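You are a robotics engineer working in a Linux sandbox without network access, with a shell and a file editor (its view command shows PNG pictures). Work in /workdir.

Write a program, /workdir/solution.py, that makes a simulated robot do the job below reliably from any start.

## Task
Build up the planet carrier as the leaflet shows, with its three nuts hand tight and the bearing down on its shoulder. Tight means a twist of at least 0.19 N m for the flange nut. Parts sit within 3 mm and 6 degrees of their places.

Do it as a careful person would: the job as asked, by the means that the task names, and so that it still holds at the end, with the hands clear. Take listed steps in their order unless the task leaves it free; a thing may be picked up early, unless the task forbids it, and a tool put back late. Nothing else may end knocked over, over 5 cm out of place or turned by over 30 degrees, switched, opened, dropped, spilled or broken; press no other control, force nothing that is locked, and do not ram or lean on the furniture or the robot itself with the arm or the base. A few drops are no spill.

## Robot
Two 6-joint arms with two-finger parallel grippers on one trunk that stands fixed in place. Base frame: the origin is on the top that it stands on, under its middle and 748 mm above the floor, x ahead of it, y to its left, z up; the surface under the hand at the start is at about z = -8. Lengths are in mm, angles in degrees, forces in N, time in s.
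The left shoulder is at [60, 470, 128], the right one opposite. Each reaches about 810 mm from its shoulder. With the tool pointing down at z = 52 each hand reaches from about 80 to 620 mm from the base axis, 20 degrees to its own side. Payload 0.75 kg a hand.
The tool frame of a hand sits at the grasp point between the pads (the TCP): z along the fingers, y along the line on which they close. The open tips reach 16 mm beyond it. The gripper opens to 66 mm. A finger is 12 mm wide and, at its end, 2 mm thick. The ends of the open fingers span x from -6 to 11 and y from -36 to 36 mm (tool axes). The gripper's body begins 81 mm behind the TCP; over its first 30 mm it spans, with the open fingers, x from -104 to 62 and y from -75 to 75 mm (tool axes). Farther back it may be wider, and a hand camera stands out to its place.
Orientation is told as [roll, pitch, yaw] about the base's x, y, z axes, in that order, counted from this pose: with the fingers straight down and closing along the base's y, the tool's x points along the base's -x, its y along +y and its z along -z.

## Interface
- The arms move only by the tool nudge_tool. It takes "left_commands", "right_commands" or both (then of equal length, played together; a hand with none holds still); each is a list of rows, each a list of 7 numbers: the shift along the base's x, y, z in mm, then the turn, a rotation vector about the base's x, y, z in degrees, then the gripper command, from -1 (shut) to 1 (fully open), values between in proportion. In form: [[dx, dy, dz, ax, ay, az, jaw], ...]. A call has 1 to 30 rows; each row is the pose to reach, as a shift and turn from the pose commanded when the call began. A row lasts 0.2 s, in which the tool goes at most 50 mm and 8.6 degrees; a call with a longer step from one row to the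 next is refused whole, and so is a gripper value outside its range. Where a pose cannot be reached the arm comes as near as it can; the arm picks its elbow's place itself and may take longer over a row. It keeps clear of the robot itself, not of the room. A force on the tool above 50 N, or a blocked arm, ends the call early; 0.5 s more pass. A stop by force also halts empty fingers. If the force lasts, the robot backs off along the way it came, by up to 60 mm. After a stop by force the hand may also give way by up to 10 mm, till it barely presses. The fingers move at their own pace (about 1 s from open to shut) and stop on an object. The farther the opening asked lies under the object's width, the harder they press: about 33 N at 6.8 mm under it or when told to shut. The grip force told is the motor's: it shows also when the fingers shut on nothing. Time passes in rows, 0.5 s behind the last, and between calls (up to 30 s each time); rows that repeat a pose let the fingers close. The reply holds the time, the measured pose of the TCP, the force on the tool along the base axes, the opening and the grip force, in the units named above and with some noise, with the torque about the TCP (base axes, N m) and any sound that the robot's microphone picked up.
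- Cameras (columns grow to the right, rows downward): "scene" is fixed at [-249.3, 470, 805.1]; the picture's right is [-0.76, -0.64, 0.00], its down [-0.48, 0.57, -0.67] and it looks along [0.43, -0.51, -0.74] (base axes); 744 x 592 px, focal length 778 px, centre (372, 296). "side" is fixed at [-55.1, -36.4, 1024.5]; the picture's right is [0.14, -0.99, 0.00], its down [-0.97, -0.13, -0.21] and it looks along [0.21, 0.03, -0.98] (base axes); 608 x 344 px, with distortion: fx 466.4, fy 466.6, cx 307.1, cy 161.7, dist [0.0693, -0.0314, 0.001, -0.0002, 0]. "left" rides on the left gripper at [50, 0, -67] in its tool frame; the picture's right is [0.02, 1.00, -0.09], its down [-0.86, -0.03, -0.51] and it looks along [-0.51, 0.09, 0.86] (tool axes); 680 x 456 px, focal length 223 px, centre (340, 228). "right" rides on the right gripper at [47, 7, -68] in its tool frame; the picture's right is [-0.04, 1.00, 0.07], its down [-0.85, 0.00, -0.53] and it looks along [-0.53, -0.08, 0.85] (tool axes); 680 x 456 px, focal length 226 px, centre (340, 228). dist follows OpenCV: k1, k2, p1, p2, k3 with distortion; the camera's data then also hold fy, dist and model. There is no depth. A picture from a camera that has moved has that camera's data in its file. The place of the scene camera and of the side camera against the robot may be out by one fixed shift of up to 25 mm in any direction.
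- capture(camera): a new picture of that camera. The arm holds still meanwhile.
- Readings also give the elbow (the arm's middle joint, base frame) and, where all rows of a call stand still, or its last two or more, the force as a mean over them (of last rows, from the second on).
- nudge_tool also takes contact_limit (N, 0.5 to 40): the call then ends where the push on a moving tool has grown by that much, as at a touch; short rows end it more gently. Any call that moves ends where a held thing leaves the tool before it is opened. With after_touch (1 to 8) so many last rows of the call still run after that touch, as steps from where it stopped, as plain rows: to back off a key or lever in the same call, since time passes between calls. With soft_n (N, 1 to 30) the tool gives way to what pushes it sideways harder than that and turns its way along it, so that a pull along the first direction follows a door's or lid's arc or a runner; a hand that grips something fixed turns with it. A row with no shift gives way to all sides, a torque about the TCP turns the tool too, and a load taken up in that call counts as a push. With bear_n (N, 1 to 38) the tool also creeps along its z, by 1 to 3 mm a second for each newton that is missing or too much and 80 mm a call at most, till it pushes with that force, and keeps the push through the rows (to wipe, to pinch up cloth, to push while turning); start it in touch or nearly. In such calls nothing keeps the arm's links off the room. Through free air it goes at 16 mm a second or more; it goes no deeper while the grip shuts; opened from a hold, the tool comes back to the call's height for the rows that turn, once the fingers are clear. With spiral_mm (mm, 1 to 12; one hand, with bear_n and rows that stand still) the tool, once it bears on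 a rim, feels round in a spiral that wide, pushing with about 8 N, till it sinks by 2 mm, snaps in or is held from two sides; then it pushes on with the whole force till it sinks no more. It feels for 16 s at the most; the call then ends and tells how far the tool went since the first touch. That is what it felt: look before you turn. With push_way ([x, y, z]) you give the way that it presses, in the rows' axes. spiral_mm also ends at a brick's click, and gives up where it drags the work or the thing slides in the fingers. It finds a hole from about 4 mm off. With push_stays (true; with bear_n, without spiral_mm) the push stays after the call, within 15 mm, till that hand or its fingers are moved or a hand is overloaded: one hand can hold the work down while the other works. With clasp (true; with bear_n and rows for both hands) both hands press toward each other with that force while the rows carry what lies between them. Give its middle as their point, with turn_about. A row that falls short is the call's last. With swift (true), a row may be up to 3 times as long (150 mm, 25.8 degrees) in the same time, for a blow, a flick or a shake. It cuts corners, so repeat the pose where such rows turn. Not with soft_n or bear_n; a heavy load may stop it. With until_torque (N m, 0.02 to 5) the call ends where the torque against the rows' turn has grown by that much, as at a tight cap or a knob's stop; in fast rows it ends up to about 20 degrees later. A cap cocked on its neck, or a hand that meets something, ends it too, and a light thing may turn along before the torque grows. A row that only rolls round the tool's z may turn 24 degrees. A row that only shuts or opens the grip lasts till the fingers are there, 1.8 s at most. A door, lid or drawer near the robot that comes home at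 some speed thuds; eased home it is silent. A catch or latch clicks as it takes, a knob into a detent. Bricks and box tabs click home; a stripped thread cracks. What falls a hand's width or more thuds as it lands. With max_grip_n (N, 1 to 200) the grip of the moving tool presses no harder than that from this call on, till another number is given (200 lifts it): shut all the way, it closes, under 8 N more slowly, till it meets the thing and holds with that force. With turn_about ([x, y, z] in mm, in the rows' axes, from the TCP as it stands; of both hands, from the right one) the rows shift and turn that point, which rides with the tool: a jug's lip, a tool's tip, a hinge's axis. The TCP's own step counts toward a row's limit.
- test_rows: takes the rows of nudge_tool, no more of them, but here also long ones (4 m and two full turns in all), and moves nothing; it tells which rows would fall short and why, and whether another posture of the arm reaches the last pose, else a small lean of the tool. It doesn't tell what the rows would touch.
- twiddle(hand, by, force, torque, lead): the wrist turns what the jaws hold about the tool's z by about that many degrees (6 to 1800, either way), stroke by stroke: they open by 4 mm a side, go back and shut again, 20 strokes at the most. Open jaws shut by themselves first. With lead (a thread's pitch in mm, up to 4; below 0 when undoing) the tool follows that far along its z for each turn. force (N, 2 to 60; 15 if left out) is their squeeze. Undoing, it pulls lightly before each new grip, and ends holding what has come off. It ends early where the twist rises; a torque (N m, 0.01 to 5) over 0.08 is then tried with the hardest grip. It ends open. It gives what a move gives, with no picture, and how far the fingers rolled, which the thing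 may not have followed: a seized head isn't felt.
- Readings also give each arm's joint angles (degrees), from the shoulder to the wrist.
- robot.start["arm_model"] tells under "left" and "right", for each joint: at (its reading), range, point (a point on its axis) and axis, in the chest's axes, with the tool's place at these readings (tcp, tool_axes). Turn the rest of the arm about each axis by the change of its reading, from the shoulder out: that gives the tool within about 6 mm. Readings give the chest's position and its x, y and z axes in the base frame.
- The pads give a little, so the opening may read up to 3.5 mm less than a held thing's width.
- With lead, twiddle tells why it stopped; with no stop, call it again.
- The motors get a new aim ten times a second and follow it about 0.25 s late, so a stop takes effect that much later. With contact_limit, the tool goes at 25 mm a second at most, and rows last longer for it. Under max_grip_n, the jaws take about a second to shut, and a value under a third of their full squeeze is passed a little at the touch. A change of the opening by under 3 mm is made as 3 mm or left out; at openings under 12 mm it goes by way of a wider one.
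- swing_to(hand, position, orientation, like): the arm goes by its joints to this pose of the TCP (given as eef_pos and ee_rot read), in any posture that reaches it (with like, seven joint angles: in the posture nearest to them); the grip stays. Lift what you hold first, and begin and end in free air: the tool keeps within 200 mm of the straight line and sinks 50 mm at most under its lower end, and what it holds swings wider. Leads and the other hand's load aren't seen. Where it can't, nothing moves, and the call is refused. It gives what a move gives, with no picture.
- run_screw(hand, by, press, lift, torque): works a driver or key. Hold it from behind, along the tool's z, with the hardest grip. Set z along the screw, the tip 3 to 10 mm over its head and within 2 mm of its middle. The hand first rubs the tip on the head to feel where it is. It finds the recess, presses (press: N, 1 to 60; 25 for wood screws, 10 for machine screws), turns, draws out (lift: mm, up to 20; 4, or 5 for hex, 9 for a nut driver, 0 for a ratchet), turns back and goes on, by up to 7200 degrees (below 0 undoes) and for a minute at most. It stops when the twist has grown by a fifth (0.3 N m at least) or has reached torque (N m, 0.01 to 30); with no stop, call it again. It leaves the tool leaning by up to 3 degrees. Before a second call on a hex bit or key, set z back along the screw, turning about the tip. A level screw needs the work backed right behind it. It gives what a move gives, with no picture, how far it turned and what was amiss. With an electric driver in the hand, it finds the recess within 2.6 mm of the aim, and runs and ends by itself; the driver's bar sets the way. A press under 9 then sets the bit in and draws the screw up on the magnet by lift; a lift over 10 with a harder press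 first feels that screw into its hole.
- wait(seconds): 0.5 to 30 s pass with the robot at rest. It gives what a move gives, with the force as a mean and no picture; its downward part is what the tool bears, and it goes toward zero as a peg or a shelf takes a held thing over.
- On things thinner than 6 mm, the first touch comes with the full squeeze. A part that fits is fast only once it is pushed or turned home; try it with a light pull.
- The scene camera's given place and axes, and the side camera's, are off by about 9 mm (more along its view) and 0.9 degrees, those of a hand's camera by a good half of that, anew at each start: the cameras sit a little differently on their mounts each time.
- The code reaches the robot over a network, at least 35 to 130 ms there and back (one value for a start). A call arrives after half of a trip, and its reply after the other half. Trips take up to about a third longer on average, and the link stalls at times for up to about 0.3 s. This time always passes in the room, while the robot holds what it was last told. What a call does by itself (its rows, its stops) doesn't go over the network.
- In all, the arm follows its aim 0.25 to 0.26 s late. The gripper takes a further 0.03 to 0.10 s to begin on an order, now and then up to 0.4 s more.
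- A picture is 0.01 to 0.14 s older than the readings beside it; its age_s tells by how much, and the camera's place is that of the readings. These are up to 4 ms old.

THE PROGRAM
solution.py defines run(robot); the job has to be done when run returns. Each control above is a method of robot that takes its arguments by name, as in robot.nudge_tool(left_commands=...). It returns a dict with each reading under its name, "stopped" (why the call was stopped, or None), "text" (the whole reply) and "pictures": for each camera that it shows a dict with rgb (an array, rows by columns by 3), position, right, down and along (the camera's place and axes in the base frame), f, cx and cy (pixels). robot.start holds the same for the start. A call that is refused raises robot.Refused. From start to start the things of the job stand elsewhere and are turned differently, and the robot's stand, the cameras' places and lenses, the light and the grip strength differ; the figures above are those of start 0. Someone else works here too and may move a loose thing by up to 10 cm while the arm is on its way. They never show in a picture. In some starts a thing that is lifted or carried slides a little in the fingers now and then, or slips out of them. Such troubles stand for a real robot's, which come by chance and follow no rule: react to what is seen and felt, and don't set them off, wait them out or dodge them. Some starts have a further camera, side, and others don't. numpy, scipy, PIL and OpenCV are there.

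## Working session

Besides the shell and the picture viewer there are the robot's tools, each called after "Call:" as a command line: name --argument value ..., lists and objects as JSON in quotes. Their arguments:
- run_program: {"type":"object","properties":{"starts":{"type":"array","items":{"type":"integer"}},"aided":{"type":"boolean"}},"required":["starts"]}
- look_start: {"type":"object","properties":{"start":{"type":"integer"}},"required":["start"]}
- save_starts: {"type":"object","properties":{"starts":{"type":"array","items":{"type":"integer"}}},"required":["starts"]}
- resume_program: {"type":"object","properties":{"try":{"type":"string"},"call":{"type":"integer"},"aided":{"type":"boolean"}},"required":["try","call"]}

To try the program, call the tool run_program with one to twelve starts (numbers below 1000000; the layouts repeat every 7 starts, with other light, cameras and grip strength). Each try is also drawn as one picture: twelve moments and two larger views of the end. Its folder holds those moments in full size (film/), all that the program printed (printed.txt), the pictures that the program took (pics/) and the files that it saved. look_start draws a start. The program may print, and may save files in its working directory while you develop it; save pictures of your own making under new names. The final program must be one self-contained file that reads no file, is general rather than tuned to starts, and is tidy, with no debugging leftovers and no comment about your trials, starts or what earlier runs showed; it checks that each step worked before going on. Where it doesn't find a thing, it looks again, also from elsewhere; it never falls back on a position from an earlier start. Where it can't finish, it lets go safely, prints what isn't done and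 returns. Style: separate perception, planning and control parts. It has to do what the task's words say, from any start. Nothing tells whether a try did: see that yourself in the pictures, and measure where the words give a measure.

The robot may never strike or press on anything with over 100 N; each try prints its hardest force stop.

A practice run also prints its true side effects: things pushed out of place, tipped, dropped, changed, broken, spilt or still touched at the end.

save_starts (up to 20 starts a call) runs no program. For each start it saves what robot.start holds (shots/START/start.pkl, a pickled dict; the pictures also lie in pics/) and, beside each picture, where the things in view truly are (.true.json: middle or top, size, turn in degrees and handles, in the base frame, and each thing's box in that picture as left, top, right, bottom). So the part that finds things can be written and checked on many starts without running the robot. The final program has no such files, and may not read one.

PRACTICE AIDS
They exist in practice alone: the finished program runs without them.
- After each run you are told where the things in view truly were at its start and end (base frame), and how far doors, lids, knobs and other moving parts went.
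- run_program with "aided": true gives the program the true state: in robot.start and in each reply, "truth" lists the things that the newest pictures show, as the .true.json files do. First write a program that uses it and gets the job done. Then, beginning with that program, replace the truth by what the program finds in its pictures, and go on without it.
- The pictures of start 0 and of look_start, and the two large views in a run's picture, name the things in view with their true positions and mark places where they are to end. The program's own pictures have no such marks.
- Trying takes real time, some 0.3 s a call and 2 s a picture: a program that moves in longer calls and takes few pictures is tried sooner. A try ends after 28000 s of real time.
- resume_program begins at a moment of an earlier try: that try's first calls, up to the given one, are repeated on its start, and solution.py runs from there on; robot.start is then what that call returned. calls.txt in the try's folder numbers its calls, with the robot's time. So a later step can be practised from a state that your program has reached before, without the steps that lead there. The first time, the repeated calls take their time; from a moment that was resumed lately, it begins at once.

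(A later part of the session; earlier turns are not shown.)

```bash
cd /workdir && cat src/70_job.py
```

```text
# ==================================================================================================
# The job: looking about
# ==================================================================================================

class Lookout:
    """Moves the hands' cameras about to learn, and to keep up with, where everything is."""

    def __init__(self, hands):
        self.hands, self.scene, self.planner = hands, hands.scene, hands.planner

    def get_bearings(self):
        """Calibrates both arms on the carrier and finds the kit."""
        scene, overview = self.scene, []
        scene.reset()
        self.hands.draw_back()
        views = [self._find_carrier()]
        for chain in scene.chains:
            self._calibrate(chain, views)
            overview += self._survey(chain, self._own_half(chain))
        for shape, count in KIT.items():
            scene.parts += scene.detect(shape, overview, count)
        scene.adjust(views + overview, (2, 1.5, 1, 1))
        dev_bearings(self, views, overview)  #dev

    def _find_carrier(self):
        places = [(200, 0), (130, 60), (270, 80), (200, 200)]
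        for (x, y), chain in itertools.product(places, self.scene.chains):
            pose = self.planner.viewpoint(chain, np.r_[x, y * np.sign(chain.shoulder[1])], 175.0)
            for view in self._views(chain, self.planner.first_safe(chain, [pose])):
                if self.scene.discover_carrier(view):
                    return view
        raise Failure("the carrier is not to be seen")

    def _calibrate(self, chain, views):
        known = len(views)
        for view in self._views(chain, self.planner.calibration_poses(chain)):
            if self.scene.register(view):
                views.append(view)
                self.scene.adjust(views, (1.5,))
        self.scene.adjust(views, (3, 2, 1.5, 1))
        P('calibrated', len(views) - known, max(map(self.scene.misfit, views)), np.abs(chain.errors / chain.ERROR_SPREAD).max())  #dev
        if len(views) < known + 5 or max(map(self.scene.misfit, views)) > 1.5:
            raise Failure("the views of the carrier don't agree")

    @staticmethod
    def _own_half(chain):
        return np.multiply([(270, 110), (170, 110), (50, 120), (50, 230), (160, 230), (260, 230),
                            (260, 350), (250, 440), (170, 350), (80, 320)],
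                           (1, np.sign(chain.shoulder[1])))

    def _nearest_first(self, place):
        return sorted(self.scene.chains, key=lambda chain: apart(chain.shoulder, place))

    def _views(self, chain, poses):
        for pose in poses:
            with contextlib.suppress(NoWay):
                yield self.hands.travel(chain, pose, WIDE_OPEN).look()

    def _survey(self, chain, targets, turn=0, lowest=130):
        return list(self._views(chain, self.planner.survey_poses(chain, targets, turn, lowest)))

    def look_at(self, place, chain=None):
        """Close views of a place from three sides."""
        chain = chain or self._nearest_first(place)[0]
        around = place[:2] + three(62.0, azimuth(place - chain.shoulder) / DEG + 60)
        return self._survey(chain, around, lowest=102)

    def take_stock(self, place, chain=None):
        """Measures the parts around a place anew, and forgets those that are gone."""
        scene, views = self.scene, self.look_at(place, chain)
        for part in scene.refresh(views):
            P('gone', part.shape.name, part.pose.p)  #dev
            if part is scene.carrier:
                part.pose = self._search(part.shape, part.pose.p).pose
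            else:
                scene.parts.remove(part)
        return views

    def find_missing(self):
        for shape in self.scene.missing():
            self.scene.parts.append(self._search(shape, self.scene.lost_at))

    def _search(self, shape, lost_at):
        for suspect in self._suspects(shape, lost_at):
            place = np.r_[suspect.middle[:2], self.scene.table]
            views = self.look_at(place)
            found = self.scene.scan(shape, views, [place], FOUND)
            if found:
                P('FOUND', self.hands.arm.robot.n, shape.name, found[0].middle, round(found[0].pose.tilt / DEG)); dev_found(self, found[0], views)  #dev
                return found[0]
        raise Stuck("a %s is nowhere to be seen" % shape.name)

    def _suspects(self, shape, lost_at):
        """What may be a missing part: first near where it was lost, then in ever wider looks."""
        scene, rounds = self.scene, []
        chains = self._nearest_first(scene.carrier.pose.p if lost_at is None else lost_at)
        if lost_at is not None:
            views = self.look_at(lost_at)
            yield from scene.scan(shape, views, scene.tiles([lost_at], 85), SUSPECTED)[:2]
            rounds.append((chains[0], ring(75, 0, 6, lost_at[:2])[0], 0))
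        for turn, chain in itertools.product((0, 50), chains):
            rounds.append((chain, np.vstack([[(100, 0), (280, 0)], self._own_half(chain)]), turn))
        for chain, targets, turn in rounds:
            views = self._survey(chain, targets, turn)
            yield from scene.scan(shape, views, scene.tiles(targets, 130), SUSPECTED)[:3]


# ==================================================================================================
# The job: mounting
# ==================================================================================================

GRIP_HOLDS = 12.0  # N along the fingers that a part takes without sliding
HOLDS_DOWN = 17.0  # N under which the carrier does not turn along with a nut
FIRM_PUSH = 35.0
THREAD_PITCH = 1.3
SNUG, TIGHT, WELL_TIGHT = 0.1, 0.205, 0.29  # N m


class Fitter:
    """Mounts one part of the leaflet on its seat."""

    def __init__(self, lookout, fitting, place):
        self.lookout, self.hands = lookout, lookout.hands
        self.scene, self.planner = lookout.scene, lookout.planner
        self.fitting, self.place, self.shape = fitting, place, fitting.shape

    @property
    def arm(self):
        return self.hands.arm

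    @property
    def seated(self):
        return self.scene.seated(self.fitting, self.place)

    def mount(self, again):
        if not (again and self._recover()):
            move = self._prepare()
            self.hands.take(move)
            self._insert(move.release)
        if self.shape is NUT:
            self._screw_down()
        if not self.arm.asked_opening:
            self.hands.let_go()
            self.arm.rise((self.shape.height - self.shape.pinch[2]) * self.scene.scale + 22)
        self._press_home()
        self.scene.note_mounted(self.fitting, self.place)

    def _recover(self):
        """Looks how things stand after a failure; True if the part is on its seat all the same."""
        if not (self.arm or self.hands.helper):
            return False
        trouble_at = (self.arm or self.hands.helper).tool.p
        self.hands.get_free()
        self.lookout.take_stock(trouble_at)
        seat = self.seated.pose.p
        if self.shape not in self.scene.missing() or apart(self.scene.lost_at, seat) > 90:
            return False
        views = self.lookout.look_at(seat)
        found = self.scene.on_seat(self.fitting, self.place, views, SURELY_SEEN)
        if found:
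            self._stand_over(found[0])
        return bool(found)

    def _stand_over(self, part, reach=None):
        chain, tool = reach or self.planner.plan_reach(part)
        self.hands.travel(chain, tool.shifted(UP * (part.height + 15)), opening_for(part.width))
        self.arm.confirm_aim()

    def _prepare(self):
        """Rights and shifts parts as far as needed; returns the move that brings one to the seat.

        The cover hides the carrier from the hand that brings it, so that hand measures it first.
        """
        measured = self.shape is not COVER
        for _ in range(9):
            self.lookout.find_missing()
            move, mounts = self._next_move()
            if mounts and measured:
                return move
            if mounts:
                self.lookout.take_stock(self.seated.pose.p, move.chain)
                measured = True
                continue
            P('HELP', move.width, move.opening, told_angles(move.part.pose @ move.grip), told_angles(move.release)); print(self.arm.robot.n, 'help', move.part.shape.name, round(move.part.pose.tilt / DEG))  #dev
            self.hands.take(move)
            with self.planner.trying(move.release):
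                self.hands.put_down(move.release)
        raise Failure("a %s does not come to stand" % self.shape.name)

    def _next_move(self):
        """The move to make, and whether it mounts a part.

        Parts that have gone astray come first; if the wanted ones are hemmed in, room is made.
        """
        wanted = self.scene.loose(self.shape)
        for parts in (self.scene.astray(), wanted, self.scene.neighbours(wanted)):
            move = self.planner.plan_mounting(parts, self.seated)
            if move:
                return move, True
            for part in parts:
                move = self.planner.plan_rescue(part, self.seated)
                if move:
                    return move, False
        raise Stuck("no hand can bring a %s to its seat" % self.shape.name)

    def _watch_carrier(self, view, hidden_by, trust):
        """Measures the carrier anew, unless the cover is over it."""
        if self.shape is COVER:
            return
        if self.scene.follow(self.scene.carrier, view, [hidden_by], trust) is None:
            raise Failure("the carrier has moved")

    def _insert(self, release):
        """Brings the held part over its seat and pushes it on as far as the grip allows."""
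        hands, arm = self.hands, self.arm
        way = (self.fitting.entry - self.fitting.seat) * self.scene.scale

        def over_entry(height, aside=(0, 0)):
            return holding(hands.load, self.seated.pose.shifted((*aside, way + height)), release)

        def look(trust):
            view = hands.check_load()
            self._watch_carrier(view, hands.load.at(view.tool @ hands.load.pose), trust)

        hands.travel(arm.chain, over_entry(HOVER)).confirm_aim()
        for aside in [(0, 0), (0, 0)] + three(1.3, 0):
            look(1.0)
            arm.descend(over_entry(12.0), hands.load.pose.p, 2.0)
            look(0.5)
            foot = hands.load.pose.p
            arm.tare()
            if arm.descend(over_entry(2.0, aside), foot, 0.6):
                arm.tare()
                P('above', arm.robot.n, arm.miss(over_entry(0), foot), (arm.q / DEG).round())  #dev
                arm.descend(over_entry(-3.0, aside), foot, 3.0)
            left = arm.miss(over_entry(-way), foot)[2]
            P('entered', arm.miss(over_entry(0), foot), arm.lift - arm.unloaded)  #dev
            left -= arm.press(foot, left + 1.0, 5.0 if self.shape is NUT else GRIP_HOLDS)
            arm.relax()
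            P('pressed', round(left, 1))  #dev
            view = arm.look()
            self._watch_carrier(view, hands.load.at(view.tool @ hands.load.pose), 0.5)
            found = self.scene.on_seat(self.fitting, self.place, [view], SEEN)
            if found and found[1] < way - 2.5:
                hands.load = None
                return
            P('RETRY'); print(arm.robot.n, 'retry', self.shape.name)  #dev
            arm.rise(way - left + 25)
        self.planner.failed.append(release)
        raise Failure("the %s does not go on" % self.shape.name)

    def _inspect(self):
        """The part on the seat, and how far it stands proud."""
        view = self.arm.look()
        if self.shape is NUT:
            self.scene.follow_turn(self.seated, view)
        self._watch_carrier(view, self.seated, 1.0)
        found = self.scene.on_seat(self.fitting, self.place, [view], SEEN)
        if found is None:
            raise Failure("the %s is not on its seat" % self.shape.name)
        return found

    def _press_home(self):
        """Presses on the part with the fingertips if it stands proud; on the bearing always."""
        opening, face = self.fitting.face
        part, proud = self._inspect()
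        if proud < (3.0 if self.shape is NUT else 1.8) and self.shape is not BEARING:
            return
        if self.arm.tool.tilt < 175 * DEG:
            self._stand_over(part)
            part, proud = self._inspect()
        arm = self.arm
        for _ in range(3):
            P('TAMP', proud); print('tamp', part.shape.name, round(proud, 1))  #dev
            touch = pinching(part.point(UP * face) + 5 * UP, arm.tool.yaw + np.pi)
            arm.set_opening(opening * part.scale)
            arm.tare()
            if arm.descend(touch.shifted(UP * 3), PAD, 0.6):
                arm.tare()
            arm.press(PAD, proud + 9, FIRM_PUSH)
            P('tamped', arm.miss(touch, PAD))  #dev
            arm.relax()
            arm.rise(part.height - face * part.scale + proud + 20)
            arm.set_opening(opening_for(part.width))
            part, proud = self._inspect()
            if proud < 2.5:
                return
        raise Failure("the %s does not go home" % self.shape.name)

    def _screw_down(self):
        """Runs the nut down its stud, stroke by stroke, and tightens it."""
        arm, scale = self.arm, self.scene.scale
        proud = self._regrip(PAD_ON_AXIS) if arm.asked_opening else 10.0
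        first, last = self.planner.roll_range(arm.chain, arm.q, 30 * scale)[::arm.clockwise]
        P('range', first / DEG, last / DEG)  #dev
        for _ in range(30):
            snug = self._stroke(last - arm.aim[5], proud < 3.2)
            P('stroke', arm.robot.n, round(arm.q[5] / DEG), arm.lift, arm.twist, arm.opening)  #dev
            around = arm.tool
            arm.set_opening(35.5 * scale)
            arm.descend(around.shifted(UP * arm.miss(around, PAD)[2]), PAD_ON_AXIS, 2.0)
            flats = ((arm.q[5] - first) * arm.clockwise + 3 * DEG) // NUT.period
            if snug:
                flats = min(flats, 1) * ((last - arm.q[5]) * arm.clockwise < 40 * DEG)
            if flats:
                arm.roll_back(flats * NUT.period)
            proud = self._regrip(PAD if snug else PAD_ON_AXIS)
            if snug and self._tighten():
                return
        raise Failure("a nut does not get tight")

    def _stroke(self, angle, is_near_seat):
        """Turns the nut on; True if it gets snug.

        Near the seat the hand goes slowly and leans on the nut, lest the carrier spin along.
        """
        arm, snug = self.arm, False
        if is_near_seat:
            arm.press(PAD_ON_AXIS, 3.0, GRIP_HOLDS)
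        pace = (7 if is_near_seat else 22) * DEG
        count = 1 + int(abs(angle) / (8 * pace))
        drop = THREAD_PITCH * self.scene.scale * abs(angle) / (2 * np.pi)
        for _ in range(count):
            arm.roll(angle / count, pace, drop / count, until_torque=SNUG)
            snug = bool(arm.stopped) or arm.twist > SNUG
            P('  turn', round(arm.q[5] / DEG), arm.lift, arm.twist)  #dev
            if snug:
                break
        if is_near_seat or snug:
            arm.relax()
        return snug

    def _regrip(self, pad):
        """Takes the nut on its stud by its flats; returns how far it still stands proud."""
        arm = self.arm
        for _ in range(4):
            nut, proud = self._inspect()
            yaw = arm.tool.yaw + np.pi + wrap(nut.pose.yaw - arm.tool.yaw, NUT.period)
            goals = [pinching(nut.point(NUT.pinch + 0.5 * UP), yaw + flats * NUT.period, 0.0, pad)
                     for flats in (0, 1, -1)]
            goal = min(goals, key=lambda goal: arm.chain.solve(goal, arm.q) is None)
            arm.descend(goal, pad, 0.9)
            arm.tare()
            arm.set_opening(0.0)
            P('regrip', arm.miss(goal, pad), goal.step_to(arm.tool)[3:] / DEG, arm.opening)  #dev
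            if self.hands.holds(nut.width):
                return proud
            arm.set_opening(opening_for(nut.width))
            arm.rise(6.0)
        raise Failure("the fingers don't get hold of a nut")

    def _tighten(self):
        """Tightens the nut; False if it turns out not to be snug yet."""
        twist = self._twist()
        if SNUG < twist < WELL_TIGHT:  # the carrier turns along
            self._tighten_with_both_hands()
        return twist > SNUG

    def _tighten_with_both_hands(self):
        hands = self.hands
        hands.let_go()
        self.arm.rise(25.0)
        nut, _ = self._inspect()
        press, reach = self.planner.plan_steadying(nut)
        hands.park()
        hands.hold_down(*press)
        self._stand_over(nut, reach)
        self._regrip(PAD)
        twist = self._twist()
        hands.let_go()
        nut, _ = self._inspect()
        hands.get_free()
        self._stand_over(nut)
        if twist < TIGHT:
            raise Failure("a nut does not get tight")

    def _twist(self):
        """Turns the nut on in small steps, leaning on it; returns the greatest twist."""
        arm = self.arm
        on_flats, twist = arm.opening, 0.0
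        for step in range(6):
            if step % 3 == 0:
                arm.press(PAD, 4.0, HOLDS_DOWN + 2 * step)
            arm.roll(arm.clockwise * 2.5 * DEG, 3 * DEG, rest=2)
            twist = max(twist, arm.twist)
            P(' tighten', round(arm.q[5] / DEG, 1), arm.tool.p.round(1), arm.lift, round(arm.twist, 2), 0, arm.opening)  #dev
            if twist > WELL_TIGHT or arm.opening > on_flats + 0.9:
                break
        arm.relax()
        print('twist', round(twist, 2))  #dev
        return twist


def persist(step, attempts):
    """Tries a step again and again; it is told whether it has failed before."""
    for attempt in range(attempts):
        try:
            return step(attempt > 0)
        except Failure as failure:
            P('FAILURE', LOG and len(LOG) - 1, failure); print(len(LOG) - 1, str(failure)[:70])  #dev
            trouble = failure
    raise Stuck(trouble)


def run(robot):
    arms = [Arm(robot, hand) for hand in HANDS]
    scene = Scene(arm.chain for arm in arms)
    hands = Hands(arms, scene, Planner(scene))
    lookout = Lookout(hands)
    try:
        persist(lambda again: lookout.get_bearings(), 3)
        for fitting in LEAFLET:
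            for place in fitting.places:
                persist(Fitter(lookout, fitting, place).mount, 12)
        print("The carrier is built up.")
    except Stuck as reason:
        left = ", ".join("%d x %s" % (n, shape.name) for shape, n in scene.to_mount.items() if n)
        print("Stopped, because %s. Not mounted: %s." % (reason, left))
    try:
        persist(lambda again: (hands.get_free(), hands.park()), 4)
    except Stuck as reason:
        print("The hand could not be taken clear, because %s." % reason)
```

```bash
cd /workdir && cat src/60_arm.py
```

```text
# ==================================================================================================
# Control: one arm
# ==================================================================================================

class Arm:
    """Moves one arm.  Its joints are soft and stick, so it is steered by what they read."""

    STIFFNESS = np.repeat([200e3, 30e3], 3)  # N mm per radian

    def __init__(self, robot, hand):
        self.robot, self.hand = robot, hand
        self.chain = Chain(robot.start["arm_model"][hand], robot.start["chest position"])
        self._read(robot.start)
        self.aim, self.aim_is_sure = self.q.copy(), False
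        self.unloaded, self.lead = 0.0, np.zeros(6)
        self.idle_torques = [0.05]
        self.asked_opening = WIDE_OPEN
        self.chain.told_mount = self.told.inverse() @ read_camera(robot.start["pictures"][hand])

    def _read(self, reply):
        self.told = read_tool(reply, self.hand)
        angles = np.radians(reply[self.hand + "_joint angles"])[MOVING_JOINTS]
        self.q = self.chain.joints_of(self.told, angles)
        self.opening = reply[self.hand + "_opening"]
        self.squeeze = reply[self.hand + "_grasp_force"]
        self.lift = reply[self.hand + "_ft_force"][2]
        self.torque = reply[self.hand + "_torque"][2]
        fell_short = self.hand + " hand out of reach" in reply["text"]
        self.stopped = reply["stopped"] or (fell_short and "fell short of a pose")

    @property
    def tool(self):
        return self.chain.tool(self.q)

    @property
    def twist(self):
        """The torque against a clockwise turn, less the wrist's own friction."""
        return self.torque - np.median(self.idle_torques)

    @property
    def clockwise(self):
        """The way that the last joint goes to turn the tool clockwise, as seen from above."""
        return -int(np.sign(self.chain.jacobian(self.q, self.tool.p)[5, 5]))

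    def look(self):
        picture = self.robot.capture(camera=self.hand)["pictures"][self.hand]
        told = read_camera(picture) @ self.chain.told_mount.inverse()
        self.q = self.chain.joints_of(told, self.q)
        return View(picture, self.chain, self.q, self.opening)

    def _send(self, aims, **options):
        """One call that leads the arm through the given joint aims."""
        start, rows = self.chain.told_tool(self.aim), [np.zeros(7)]
        for aim in aims:
            step = start.step_to(self.chain.told_tool(aim))
            turn = step[3:] / DEG
            if np.linalg.norm(turn - rows[-1][3:6]) > 180:
                turn -= 360 * unit(turn)
            rows.append(np.r_[step[:3], turn, 2 * self.asked_opening / WIDE_OPEN - 1])
        options[self.hand + "_commands"] = np.round(rows[1:], 4).tolist()
        try:
            self._read(self.robot.nudge_tool(**options))
        except self.robot.Refused as refusal:
            raise Failure("a move was refused: %s" % refusal) from None
        self.aim = (self.q if self.stopped else aims[-1]).copy()
        if self.stopped:
            P('STOP', self.stopped)  #dev
            self.aim_is_sure = False
            if "until_torque" not in options:
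                raise Failure("the arm %s" % self.stopped)

    def confirm_aim(self):
        """Rows count from the robot's own aim, which drifts and is reset by stops; this sets it."""
        tool = self.chain.told_tool(self.aim)
        try:
            self._read(self.robot.swing_to(hand=self.hand, position=tool.p.tolist(),
                                           orientation=told_angles(tool),
                                           like=np.insert(self.aim / DEG, 2, 0).tolist()))
        except self.robot.Refused:
            P('SWING REFUSED')  #dev
            return
        self.aim_is_sure = not self.stopped
        if self.stopped:
            self.aim = self.q.copy()

    def follow(self, path):
        """Moves through joint angles, and ends within some mm of the last."""
        for chunk in np.array_split(path + path[-1:], 1 + len(path) // 22):
            self._send(chunk)

    def glide(self, *waypoints, stride=33.0):
        path = self.chain.path(self.aim, waypoints, stride)
        if path is None:
            raise NoWay("a pose is out of reach")
        self.follow(path)

    def rise(self, height):
        self.glide(self.chain.tool(self.aim).shifted(UP * height), stride=10.0)

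    def _ease_to(self, aim, rows):
        rows = max(rows, 1 + int(np.abs(aim - self.aim).sum() / (8 * DEG)))
        self._send(np.linspace(self.aim, aim, rows + 1)[1:])

    def miss(self, goal, tip):
        """Where a point of the tool is, counted from where it is at the goal."""
        return self.tool.apply(tip) - goal.apply(tip)

    def _step(self, goal, tip, drop, firmly):
        """Sinks by `drop` and steers `tip` toward the plumb line through its goal.

        The wrist sticks least, so it does the fine steering.
        """
        wanted = self.chain.solve(goal.shifted(UP * self.miss(goal, tip)[2]), self.q)
        if wanted is None:
            raise NoWay("a pose is out of reach")
        miss, jacobian = wanted - self.q, self.chain.jacobian(self.q, self.tool.apply(tip))
        change = miss * np.r_[[0.6 if firmly else 0.15] * 3, 0, 0, 0.6]
        sideways = (jacobian @ (0.7 * miss - 0.5 * change))[:2]
        change[3:5] = np.linalg.solve(jacobian[:2, 3:5], sideways)
        change += np.linalg.solve(jacobian, [0, 0, -drop, 0, 0, 0])
        self._ease_to(self.aim + change, 2)

    def descend(self, goal, tip, tolerance):
        """Sinks along the plumb line to the goal, ever slower; False if it meets something."""
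        unloaded, lead = self.lift, self.aim - self.q
        for _ in range(40):
            miss = self.miss(goal, tip)
            height, off = miss[2], np.hypot(*miss[:2])
            if -2.0 < height < 1.0 and off < tolerance:
                return True
            if self.lift - unloaded > 9.0:
                return False
            if height < 1.0:
                tolerance += 0.08
            drop = np.clip(height / 3, 1.5, 12) if height >= 1.0 else 0.6 * height
            self._step(goal, tip, drop, height > 10 or off > 2.5)
        self.aim, self.aim_is_sure = self.q + lead, False  # the robot has held its aim back
        return False

    def _give(self, force, tip):
        """How far the joints' aims must lead for the tip to press down with a force."""
        return -force * self.chain.jacobian(self.q, self.tool.apply(tip))[2] / self.STIFFNESS

    def tare(self):
        """Notes, in free air, what the arm reads and how its aim leads when it bears nothing."""
        self.unloaded, self.lead = self.lift, self.aim - self.q

    def press(self, tip, depth, force):
        """Pushes straight down till the tip has sunk by `depth` or stands still under `force`."""
        start, sunk, push = self.tool, 0.0, np.clip(self.lift - self.unloaded - 3, 0, force)
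        for _ in range(40):
            ahead = min(2.5 if sunk < 3 else 5.0, depth + 1.5 - sunk)
            aim = self.chain.solve(start.shifted(-UP * (sunk + ahead)), self.q)
            if aim is None:
                break
            self._ease_to(aim + self.lead + self._give(push, tip), 2)
            before, sunk, load = sunk, -self.miss(start, tip)[2], self.lift - self.unloaded
            P('  press', self.miss(start, tip).round(1), round(push, 1), self.lift, self.opening)  #dev
            if sunk > depth or (load > force and sunk < before + 0.5):
                break
            if sunk < before + 0.6 * ahead:
                more = np.clip(0.6 * (force + 1.5 - load), -3, 2 + push / 2)
                push = min(push + more, 1.3 * force)
            else:
                push = max(push - 1.0, 0.0)
        return sunk

    def relax(self):
        """Takes the load off after pressing."""
        self._ease_to(self.q + self.lead, 4)

    def roll(self, angle, pace, drop=0.0, rest=0, **options):
        """Turns the last joint, by `pace` a row, while the tool sinks; then rests for some rows."""
        change = np.linalg.solve(self.chain.jacobian(self.q, self.tool.p), [0, 0, -drop, 0, 0, 0])
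        change[5] += angle
        aims = np.linspace(self.aim, self.aim + change, 2 + int(abs(angle) / pace))[1:]
        self._send(np.vstack([aims] + [aims[-1]] * rest), **options)

    def roll_back(self, angle):
        """Turns the empty hand anticlockwise, and notes what torque that takes."""
        self.roll(-self.clockwise * angle, 22 * DEG)
        self.idle_torques.append(abs(self.torque))

    def set_opening(self, opening):
        self.asked_opening = min(opening, WIDE_OPEN)
        for _ in range(4):
            self._send([self.aim] * 3)
            if abs(self.opening - self.asked_opening) < 3 or (not opening and self.squeeze > 15):
                return


# ==================================================================================================
# Control: taking, carrying and putting down
# ==================================================================================================

class Hands:
    """Works with one arm at a time, while the other one waits at its home or holds the work."""

    def __init__(self, arms, scene, planner):
        self.arms, self.scene, self.planner = arms, scene, planner
        self.arm = None
        self.helper = None  # the other arm, while it holds the work down
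        self.load = None  # the part that is held, posed in tool axes
        self.taken_at = None

    def draw_back(self):
        for arm in self.arms:
            arm.glide(*way_home(arm.chain, arm.chain.tool(arm.aim)))
            arm.confirm_aim()
        self.arm = None

    def park(self):
        if self.arm:
            self.travel(self.arm.chain, home(self.arm.chain))
            self.arm = None

    def travel(self, chain, goal, opening=None):
        """Takes an arm to a pose in free air; its fingers go to `opening` once they have risen."""
        if self.arm and self.arm.chain is not chain:
            self.park()
        arm = self.arm = next(arm for arm in self.arms if arm.chain is chain)
        opening = opening or arm.asked_opening
        path = self.planner.route(chain, arm.aim, goal, max(opening, arm.opening), self.load,
                                  20.0 if self.load else 33.0)
        if opening != arm.asked_opening:
            rising = sum(apart(chain.tool(q).p, chain.tool(arm.aim).p) < 1 for q in path[:5])
            if 0 < rising < len(path):
                arm.follow(path[:rising])
                path = path[rising:]
        arm.asked_opening = opening
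        arm.follow(path)
        if not arm.aim_is_sure:
            arm.confirm_aim()
        return arm

    def holds(self, width):
        return 0.3 * width < self.arm.opening < width + 1.0

    def take(self, move):
        part = move.part
        with self.planner.trying(part.pose @ move.grip):
            self._grip(part, move)
        self.scene.follow(part, self.arm.look(), trust=2.0)
        self.scene.parts.remove(part)
        self.load, self.taken_at = part.at(self.arm.tool.inverse() @ part.pose), self.arm.tool

    def _grip(self, part, move):
        """Comes down on a part, watching it all the way, and shuts the fingers on it."""
        over_top = part.skin[:, 2].max() - (part.pose @ move.grip).apply(PAD)[2] + 12

        def grip(rise=0.0):
            return (part.pose @ move.grip).shifted(UP * rise)

        arm = self.travel(move.chain, grip(over_top + 22), move.opening)
        P('TAKE', arm.robot.n, arm.hand, part.shape.name, part.pose.p, (arm.q / DEG).round())  #dev
        self._confirm(part, 4.0)
        if arm.descend(grip(over_top), PAD, 2.0):
            self._confirm(part, 1.5 if part.is_upright else 3.0)
            arm.tare()
            if not arm.descend(grip(), PAD, 0.8):
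                arm.relax()
        if arm.miss(grip(), PAD)[2] > 3.5:
            self._give_up_on(part, "the fingers met something beside the %s")
        arm.set_opening(0.0)
        P('shut', arm.miss(grip(), PAD), arm.opening - move.width)  #dev
        if not self.holds(move.width):
            self._give_up_on(part, "the fingers missed the %s")

    def _confirm(self, part, leeway):
        moved = self.scene.follow(part, self.arm.look(), trust=2.0)
        if moved is None:
            self._give_up_on(part, "the %s is gone")
        if moved > leeway:
            raise Failure("the %s has moved" % part.shape.name)

    def _give_up_on(self, part, reason):
        """Forgets where a part was thought to be, so that it is looked for anew."""
        self.scene.parts.remove(part)
        raise Failure(reason % part.shape.name)

    def check_load(self):
        """Looks how the load sits in the fingers now; returns that view."""
        view = self.arm.look()
        load = measure_hold(self.load, view) if self.holds(self.load.width) else None
        if load is None:
            raise Failure("the %s has slipped" % self.load.shape.name)
        self.load = load
        return view

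    def put_down(self, release):
        """Lowers the load until it touches, with the tool at about the given pose, and lets go."""
        arm = self.travel(self.arm.chain, release.shifted(UP * HOVER))
        P('PUT', arm.robot.n, release.p, (arm.q / DEG).round()); draw(arm.look(), [self.load.at(arm.tool @ self.load.pose)], 'put')  #dev
        arm.descend(release.shifted(UP * 16), PAD, 4.0)
        arm.tare()
        arm.press(PAD, arm.miss(release, PAD)[2] + 6, 4.0)
        arm.relax()
        self.scene.lost_at = arm.tool.apply(PAD)
        self.let_go()

    def let_go(self):
        self.load = None
        self.arm.set_opening(opening_for(self.arm.opening + 2))

    def hold_down(self, chain, above):
        """From a pose just above the work, an arm presses on it until `get_free` is called."""
        arm = self.travel(chain, above.shifted(UP * 20), SLIGHTLY_OPEN)
        arm.confirm_aim()
        arm.descend(above, PAD, 3.0)
        arm.tare()
        P('HOLD', arm.robot.n, arm.miss(above, PAD))  #dev
        arm.press(PAD, 16.0, 9.0)
        self.arm, self.helper = None, arm

    def get_free(self):
        """Puts back what is still held, opens the hand and takes the other one off the work."""
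        arm = self.arm
        if arm:
            self.scene.lost_at = arm.tool.apply(PAD)
        if arm and not arm.asked_opening:
            arm.set_opening(0.0)
            if self.load and arm.opening > 6:
                self.put_down(self.taken_at)
            else:
                self.let_go()
        if self.helper:
            self.park()
            self.arm, self.helper = self.helper, None
            self.arm.relax()
            self.arm.rise(25.0)
            self.park()
```

```bash
cd /workdir && cat src/40_scene.py
```

```text
# ==================================================================================================
# Perception: the scene, and the arms' calibration on it
# ==================================================================================================

VIEW_SPREAD = np.repeat([0.25, 0.05 * DEG], 3)
UNCALIBRATED = np.repeat([20.0, 5 * DEG], 3)
WORK_AREA = (-60.0, -520.0, 400.0, 520.0)
SUSPECTED = 0.2
SEEN = 0.3
FOUND = 0.36
SURELY_SEEN = 0.45


def camera_rows(points, gradient, eye):
    """Pixels that edge points move along their normals when the camera shifts and turns."""
    return -np.c_[gradient, np.cross(points - eye, gradient)]


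def finger_edges(opening):
    points, tangents = [], []
    for finger in fingers(opening):
        for first, last, count in FINGER_EDGES:
            points.append(np.linspace(finger[first], finger[last], count + 2)[1:-1])
            tangents.append(np.tile(unit(finger[last] - finger[first]), (count, 1)))
    return np.vstack(points), np.vstack(tangents)


def fit_freely(part, view, reach):
    """A big part as one view shows it, whose camera may be far from where it is thought to be."""
    level = level_shifts(reach, 2.0)
    rises = np.arange(-(reach // 8), reach // 8 + 1) * 4.0
    shifts = np.vstack([level + unit(view.camera.p - part.pose.p) * rise for rise in rises])
    turns = all_turns(part.shape) if reach < 8 else np.radians([0, -3, 3, -6, 6])
    part = align(part, [view], (), shifts, turns)
    part = fit(part, [view], spread=UNCALIBRATED, blurs=(4, 3, 3, 2, 2, 1.5, 1, 1))
    return part, agreement(part, [view])


class Relief:
    """The height of what stands around a place, with its outlines drawn a little in and out."""

    REACH, PITCH = 130.0, 2.0

    def __init__(self, parts, place):
        self.corner = place[:2] - self.REACH
        cells = place + level_shifts(self.REACH, self.PITCH)
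        self.strides = (int(np.sqrt(len(cells))), 1)
        self.heights = np.full((2, len(cells)), place[2], np.float32)
        for part, (heights, margin) in itertools.product(parts, zip(self.heights, (-2.5, 4.0))):
            solid = apart(cells, part.pose.p) >= part.shape.bore * part.is_upright - margin
            for *centre, radius, top in part.columns():
                inside = (apart(cells[:, :2], centre) < radius + margin) & solid
                heights[inside] = np.maximum(heights[inside], top)

    def rises(self, part, shifts):
        """For each level shift, the least and the most that the part must rise to lie on top."""
        skin = part.skin
        under = np.int32((skin[:, :2] - self.corner) / self.PITCH + 0.5) @ self.strides
        cells = np.add.outer(np.int32(shifts[:, :2] / self.PITCH) @ self.strides, under)
        return (self.heights.take(cells, axis=1, mode="clip") - np.float32(skin[:, 2])).max(axis=2)


class Search:
    """Looks for a part, however it lies, within 30 mm of the place of a probe."""

    DOUBT = 30
    NO_SHIFT = np.zeros((1, 3))

    def __init__(self, probe, views, others):
        self.probe, self.others, self.relief = probe, others, Relief(others, probe.pose.p)
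        self.views = [view for view in views if view.faces(probe)]
        self.views.sort(key=lambda view: apart(view.project(probe.pose.p), view.centre * (1, 0.6)))

    def guesses(self):
        """Rough poses in which the shape seems to show, each with a score."""
        probe, shifts, guesses = self.probe, level_shifts(30, 2.0), []
        spun, views = probe.shape.spun(), self.views[:3]
        for turn, needs_prop in all_tilts(spun) if len(views) > 1 else ():
            pose = Pose(turn @ probe.pose.R, probe.middle - turn[:, 2] * probe.height / 2)
            part = Part(spun, pose, probe.scale)
            least, most = self.relief.rises(part, shifts)
            landings = (shifts + np.outer(least, UP))[(most > least + 0.3) | (not needs_prop)]
            if len(landings):
                part = align(part, views, (), landings)
                score = echoes(part, views, self.others, self.NO_SHIFT, self.DOUBT)[0]
                guesses.append((probe.at(part.pose), score))
        return sorted(guesses, key=lambda guess: -guess[1])[:8]

    def refine(self, part):
        """A guess fitted freely, or as it rests by itself if that fits as well, and its score."""
        views, others = self.views[:5], self.others
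        part = align(part, views, others, box_points(*[(-1.2, 0, 1.2)] * 3), all_turns(part.shape))
        part = fit(part, views, others, np.repeat([3.0, 8 * DEG], 3), blurs=(2.5, 2, 1.5, 1, 1))
        least, most = self.relief.rises(part, self.NO_SHIFT)[:, 0]
        is_propped = least < 3 and most > -3
        score = agreement(part, views, others, self.DOUBT) - 0.06 if is_propped else 0.0
        rest = min(part.shape.rests, key=lambda rest: abs(rest * DEG - part.pose.tilt)) * DEG
        if abs(rest - part.pose.tilt) < 15 * DEG:
            resting, _ = locate(self._resting(part, rest), views, others, 2.0)
            resting_score = agreement(resting, views, others, self.DOUBT)
            if resting_score > score:
                return resting, resting_score
        return part, score

    def _resting(self, part, tilt):
        tipping = heading(azimuth(part.pose.R[:, 2]) + np.pi / 2) * (tilt - part.pose.tilt)
        tipped = part.at(part.pose.stepped(np.r_[0, 0, 0, tipping]))
        tipped.pose = tipped.pose.shifted(part.middle - tipped.middle)
        return part.at(tipped.pose.shifted(UP * self.relief.rises(tipped, self.NO_SHIFT)[0]))


class Scene:
    """What is known: the table's height, the kit's size, the parts and the arms' errors."""

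    def __init__(self, chains):
        self.chains = list(chains)
        self.to_mount = dict(KIT)
        self.lost_at = None
        self.reset()

    def reset(self):
        self.table, self.scale, self.parts = -8.0, 1.0, []
        for chain in self.chains:
            chain.errors[:] = 0

    def loose(self, shape):
        return [part for part in self.parts if part.shape is shape]

    def astray(self):
        """The loose parts that have fallen over or lie on something."""
        return [part for part in self.parts[1:]
                if not part.is_upright or part.pose.p[2] > self.table + 7]

    def neighbours(self, parts):
        return [other for other in self.parts[1:] if other not in parts
                and any(apart(other.middle, part.middle) < other.radius + 45 for part in parts)]

    def missing(self):
        """The kind of each part that is still to be mounted and whose place isn't known."""
        return [shape for shape, count in self.to_mount.items()
                for _ in range(count - len(self.loose(shape)))]

    def note_mounted(self, fitting, place):
        self.carrier.shape = self.carrier.shape.joined(fitting.shape, np.r_[place, fitting.seat])
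        self.to_mount[fitting.shape] -= 1

    @property
    def carrier(self):
        return self.parts[0]

    def discover_carrier(self, view):
        """Looks for the carrier in one view of an arm that need not be calibrated."""
        trials = [fit_freely(part, view, 2.0)
                  for scale in np.arange(0.86, 1.16, 0.03)
                  for part in spot(CARRIER, [view], scale, self.table, WORK_AREA, 2, pitch=2.0)]
        part, score = max(trials, key=lambda trial: trial[1], default=(None, 0))
        if score < SEEN:
            return False
        self.scale = part.scale
        self.parts = [part.at(Pose.upright(np.r_[part.pose.p[:2], self.table], part.pose.yaw))]
        view.camera = self.carrier.pose @ part.pose.inverse() @ view.camera
        return True

    def register(self, view):
        """Places a view's camera by the carrier; False if the view does not show it."""
        best, best_score = None, SEEN
        for reach in (8.0, 32.0):
            part, score = fit_freely(self.carrier, view, reach)
            if score > best_score:
                best, best_score = part, score
            if score > 0.5:
                break
        if best:
            view.camera = self.carrier.pose @ best.pose.inverse() @ view.camera
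        return best is not None

    def misfit(self, view):
        """How far the carrier seems to shift if the camera is put where the arm's model has it."""
        seen = view.camera.inverse().apply(self.carrier.pose.p)
        return np.linalg.norm(view.chain.camera(view.q).apply(seen) - self.carrier.pose.p)

    def adjust(self, views, blurs):
        """Bundle adjustment: fits the cameras, the arms' errors and the scene to all views."""
        spread = np.concatenate([Chain.ERROR_SPREAD] * len(self.chains) + [(8.0, 0.08)]
                                + [(30.0, 30.0, 0.5)] * len(self.parts))
        for blur in blurs:
            state = np.concatenate([chain.errors for chain in self.chains]
                                   + [(self.table + 8, self.scale - 1), [0] * 3 * len(self.parts)])
            normal, right, solved = np.diag(spread ** -2.0), -state / spread ** 2, []
            for view in views:
                system = self._equations(view, blur, len(spread))
                system = system.T @ system
                solved.append(np.linalg.solve(system[:6, :6], system[:6, 6:]))
                reduced = system[6:-1, 6:] - system[6:-1, :6] @ solved[-1]
                normal, right = normal + reduced[:, :-1], right + reduced[:, -1]
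            step = np.linalg.solve(normal, right)
            for view, camera in zip(views, solved):
                view.camera = view.camera.stepped(camera @ np.r_[-step, 1])
            self._apply(step)

    def _equations(self, view, blur, count):
        """Weighted rows of one view: its camera's step, the common unknowns, the wanted value."""
        errors = len(Chain.ERROR_SPREAD)
        own, common = 6 + errors * self.chains.index(view.chain), 6 + errors * len(self.chains)
        tie = np.zeros((6, count + 7))
        tie[:, :6] = np.eye(6)
        tie[:, own:own + errors] = -view.chain.error_jacobian(view.q)
        tie[:, -1] = view.camera.step_to(view.chain.camera(view.q))
        blocks = [tie / VIEW_SPREAD[:, None]]

        mount, (points, tangents) = view.chain.mount(), finger_edges(view.opening)
        normals = view.normals(points, tangents, mount)
        offset, weight = view.nearest_edges(view.project(points, mount), normals, 2 * blur)
        rows = np.zeros((len(points), count + 7))
        gradient = view.gradient(points, normals, mount)
        rows[:, own + errors - 6:own + errors] = camera_rows(points, gradient, mount.p)
        rows[:, -1] = offset
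        blocks.append(rows * np.sqrt(0.005 * weight)[:, None])

        for index, part in enumerate(self.parts):
            matched = view.faces(part) and view.match(part, self.parts, blur)
            if matched and (len(self.parts) == 1 or agreement(part, [view], self.parts) > 0.2):
                points, gradient, offset, weight = matched
                arms, first = points - part.pose.p, common + 2 + 3 * index
                rows = np.zeros((len(points), count + 7))
                rows[:, :6] = camera_rows(points, gradient, view.camera.p)
                rows[:, common] = gradient[:, 2]
                rows[:, common + 1] = (gradient * arms).sum(1) / self.scale * (index == 0)
                rows[:, first:first + 3] = np.c_[gradient[:, :2], np.cross(arms, gradient)[:, 2]]
                rows[:, -1] = offset
                blocks.append(rows * np.sqrt(weight)[:, None])
        return np.vstack(blocks)

    def _apply(self, step):
        for chain in self.chains:
            chain.errors, step = chain.errors + step[:len(chain.errors)], step[len(chain.errors):]
        self.table, self.scale = self.table + step[0], self.scale + step[1]
        for part, (x, y, turn) in zip(self.parts, step[2:].reshape(-1, 3)):
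            part.pose, part.scale = part.pose.stepped(np.r_[x, y, step[0], 0, 0, turn]), self.scale

    def detect(self, shape, views, count):
        """Up to `count` parts of a shape that stand on the table and are not yet in the scene."""
        trials = []
        for part in spot(shape, views, self.scale, self.table, WORK_AREA, 3 * len(self.parts) + 6):
            near = [view for view in views if view.faces(part)]
            if near and has_room(part, self.parts):
                trials.append(locate(part, near, self.parts, 2.0))
        return likeliest(trials, SEEN)[:count]

    def tiles(self, targets, reach):
        """Places on the table, 60 mm apart, that cover what lies within reach of the targets."""
        tiles = box_points(np.arange(-100, 520, 60), np.arange(-600, 601, 60), [self.table])
        return tiles[apart(tiles[:, None, :2], np.array(targets)[:, :2]).min(axis=1) < reach]

    def scan(self, shape, views, tiles, least):
        """Parts of a kind around the tiles, however they lie, that are not yet in the scene."""
        others = self.parts[1:] if shape is self.carrier.shape else self.parts
        views = [view.without(others) for view in views]
        searches = [Search(Part(shape, Pose.upright(tile, self.carrier.pose.yaw), self.scale),
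                           views, [other for other in others if apart(other.pose.p, tile) < 200])
                    for tile in tiles]
        guesses = [(search, part, score) for search in searches for part, score in search.guesses()
                   if all(apart(part.middle, chain.shoulder) > 130 for chain in self.chains)]
        guesses.sort(key=lambda guess: -guess[2])
        trials = [search.refine(part) for search, part, _ in guesses[:40]]
        P('scan', shape.name, [(p.middle.round().tolist(), round(p.pose.tilt / DEG), round(azimuth(p.pose.R[:, 2]) / DEG), round(float(s), 2)) for p, s in sorted(trials, key=lambda t: -t[1])[:4]])  #dev
        return likeliest(trials, least)

    def follow(self, part, view, hidden_by=(), trust=1.0):
        """Measures a part anew; returns how far it has moved, or None if it is not to be seen."""
        others = [other for other in self.parts if other is not part] + list(hidden_by)
        z = self.table if part.pose.p[2] < self.table + 7 else part.pose.p[2]
        standing = Pose.upright((*part.pose.p[:2], z), part.pose.yaw)
        level = part.at(standing) if part.is_upright else part
        found = fit(level, [view], others, np.r_[trust, trust, ON_TABLE[2:5], trust / part.radius])
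        score = agreement(found, [view], others)
        moved, moved_score = locate(level, [view], others, 6.0)
        if moved_score > score + 0.08:
            found, score = moved, moved_score
        P('follow', part.shape.name, found.pose.p - part.pose.p, round(wrap(found.pose.yaw - part.pose.yaw) / DEG, 1), round(score, 2), round(moved_score, 2)); draw(view, [found] + others, 'follow')  #dev
        if score < SEEN:
            return None
        distance, part.pose = apart(found.pose.p, part.pose.p), found.pose
        return distance

    def follow_turn(self, nut, view):
        """Keeps up with the carrier if it has turned along with a nut on one of its studs."""
        carrier = self.carrier
        turned = align(carrier, [view], [nut], level_shifts(4.0), -np.arange(0, 45, 1.5) * DEG,
                       carrier.pose.inverse().apply(nut.pose.p))
        if apart(turned.pose.p, carrier.pose.p) > 3:
            turned = fit(turned, [view], [nut])
            P('turned', wrap(turned.pose.yaw - carrier.pose.yaw) / DEG, turned.pose.p - carrier.pose.p, agreement(turned, [view], [nut]), agreement(carrier, [view], [nut]))  #dev
            if agreement(turned, [view], [nut]) > agreement(carrier, [view], [nut]):
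                carrier.pose = turned.pose

    def refresh(self, views):
        """Measures anew the parts that the views should show; returns those that they don't."""
        gone = []
        for part in self.parts:
            near = [view for view in views
                    if view.faces(part) and len(view.evidence(part, self.parts)) > 40]
            if len(near) > 1:
                found, score = locate(part, near, self.parts, 6.0)
                P('refresh', part.shape.name, found.pose.p - part.pose.p, len(near), round(score, 2))  #dev
                if score > SEEN:
                    part.pose = found.pose
                else:
                    gone.append(part)
        return gone

    def seated(self, fitting, place):
        """The part as it is to sit on the carrier."""
        pose = Pose.upright(self.carrier.point((*place, fitting.seat)), self.carrier.pose.yaw)
        return Part(fitting.shape, pose, self.scale)

    def on_seat(self, fitting, place, views, least):
        """The part that the views show on its counterpart and how far it stands proud, or None."""
        seated, big = self.seated(fitting, place), fitting.shape is COVER
        way = (fitting.entry - fitting.seat) * self.scale
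        part = align(seated, views, self.parts, np.outer(np.arange(-2, way + 4, 0.5), UP),
                     (0.0,) if big else all_turns(fitting.shape))
        slack = np.r_[0.15, 0.15, 3.0, 0.2 * DEG, 0.2 * DEG, 0.1] * (10 if big else 1)
        part = fit(part, views, self.parts, slack)
        score, proud = agreement(part, views, self.parts), part.pose.p[2] - seated.pose.p[2]
        P('on_seat', part.shape.name, round(proud, 2), round(score, 2), round(part.pose.tilt / DEG, 1)); draw(views[0], [part, self.carrier], 'seat')  #dev
        return (part, proud) if score > least and proud < way - 0.5 else None


def has_room(part, others):
    columns = np.vstack([other.columns() for other in others] + [MAST[:1]])
    return (apart(columns[:, :2], part.middle[:2]) - columns[:, 2]).min() > 0.75 * part.radius - 2


def likeliest(trials, least):
    """Of parts with their scores, the best first, those that reach `least` and don't overlap."""
    found = []
    for part, score in sorted(trials, key=lambda trial: -trial[1]):
        if score > least and has_room(part, found):
            found.append(part)
    return found


def measure_hold(load, view):
    """A held part as it sits in the tool now, for it may have slid; None if it isn't seen."""
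    big = load.shape is COVER
    tilt = (2.0 if big else 0.1) * DEG
    before = load.at(view.tool @ load.pose)
    turns = all_turns(load.shape) if not big else np.radians(np.arange(-20, 21, 2))
    slid = align(before, [view], (), np.outer(np.arange(-10, 16, 0.5), UP), turns)
    slid = fit(slid, [view], (), np.r_[0.3, 0.3, 3.0, tilt, tilt, 0.1])
    score = agreement(slid, [view])
    P('hold', load.shape.name, view.tool.R.T @ (slid.pose.p - before.pose.p), view.tool.R.T @ before.pose.step_to(slid.pose)[3:] / DEG, round(agreement(before, [view]), 2), round(score, 2)); draw(view, [slid], 'hold')  #dev
    return slid.at(view.tool.inverse() @ slid.pose) if score > SEEN else None
```

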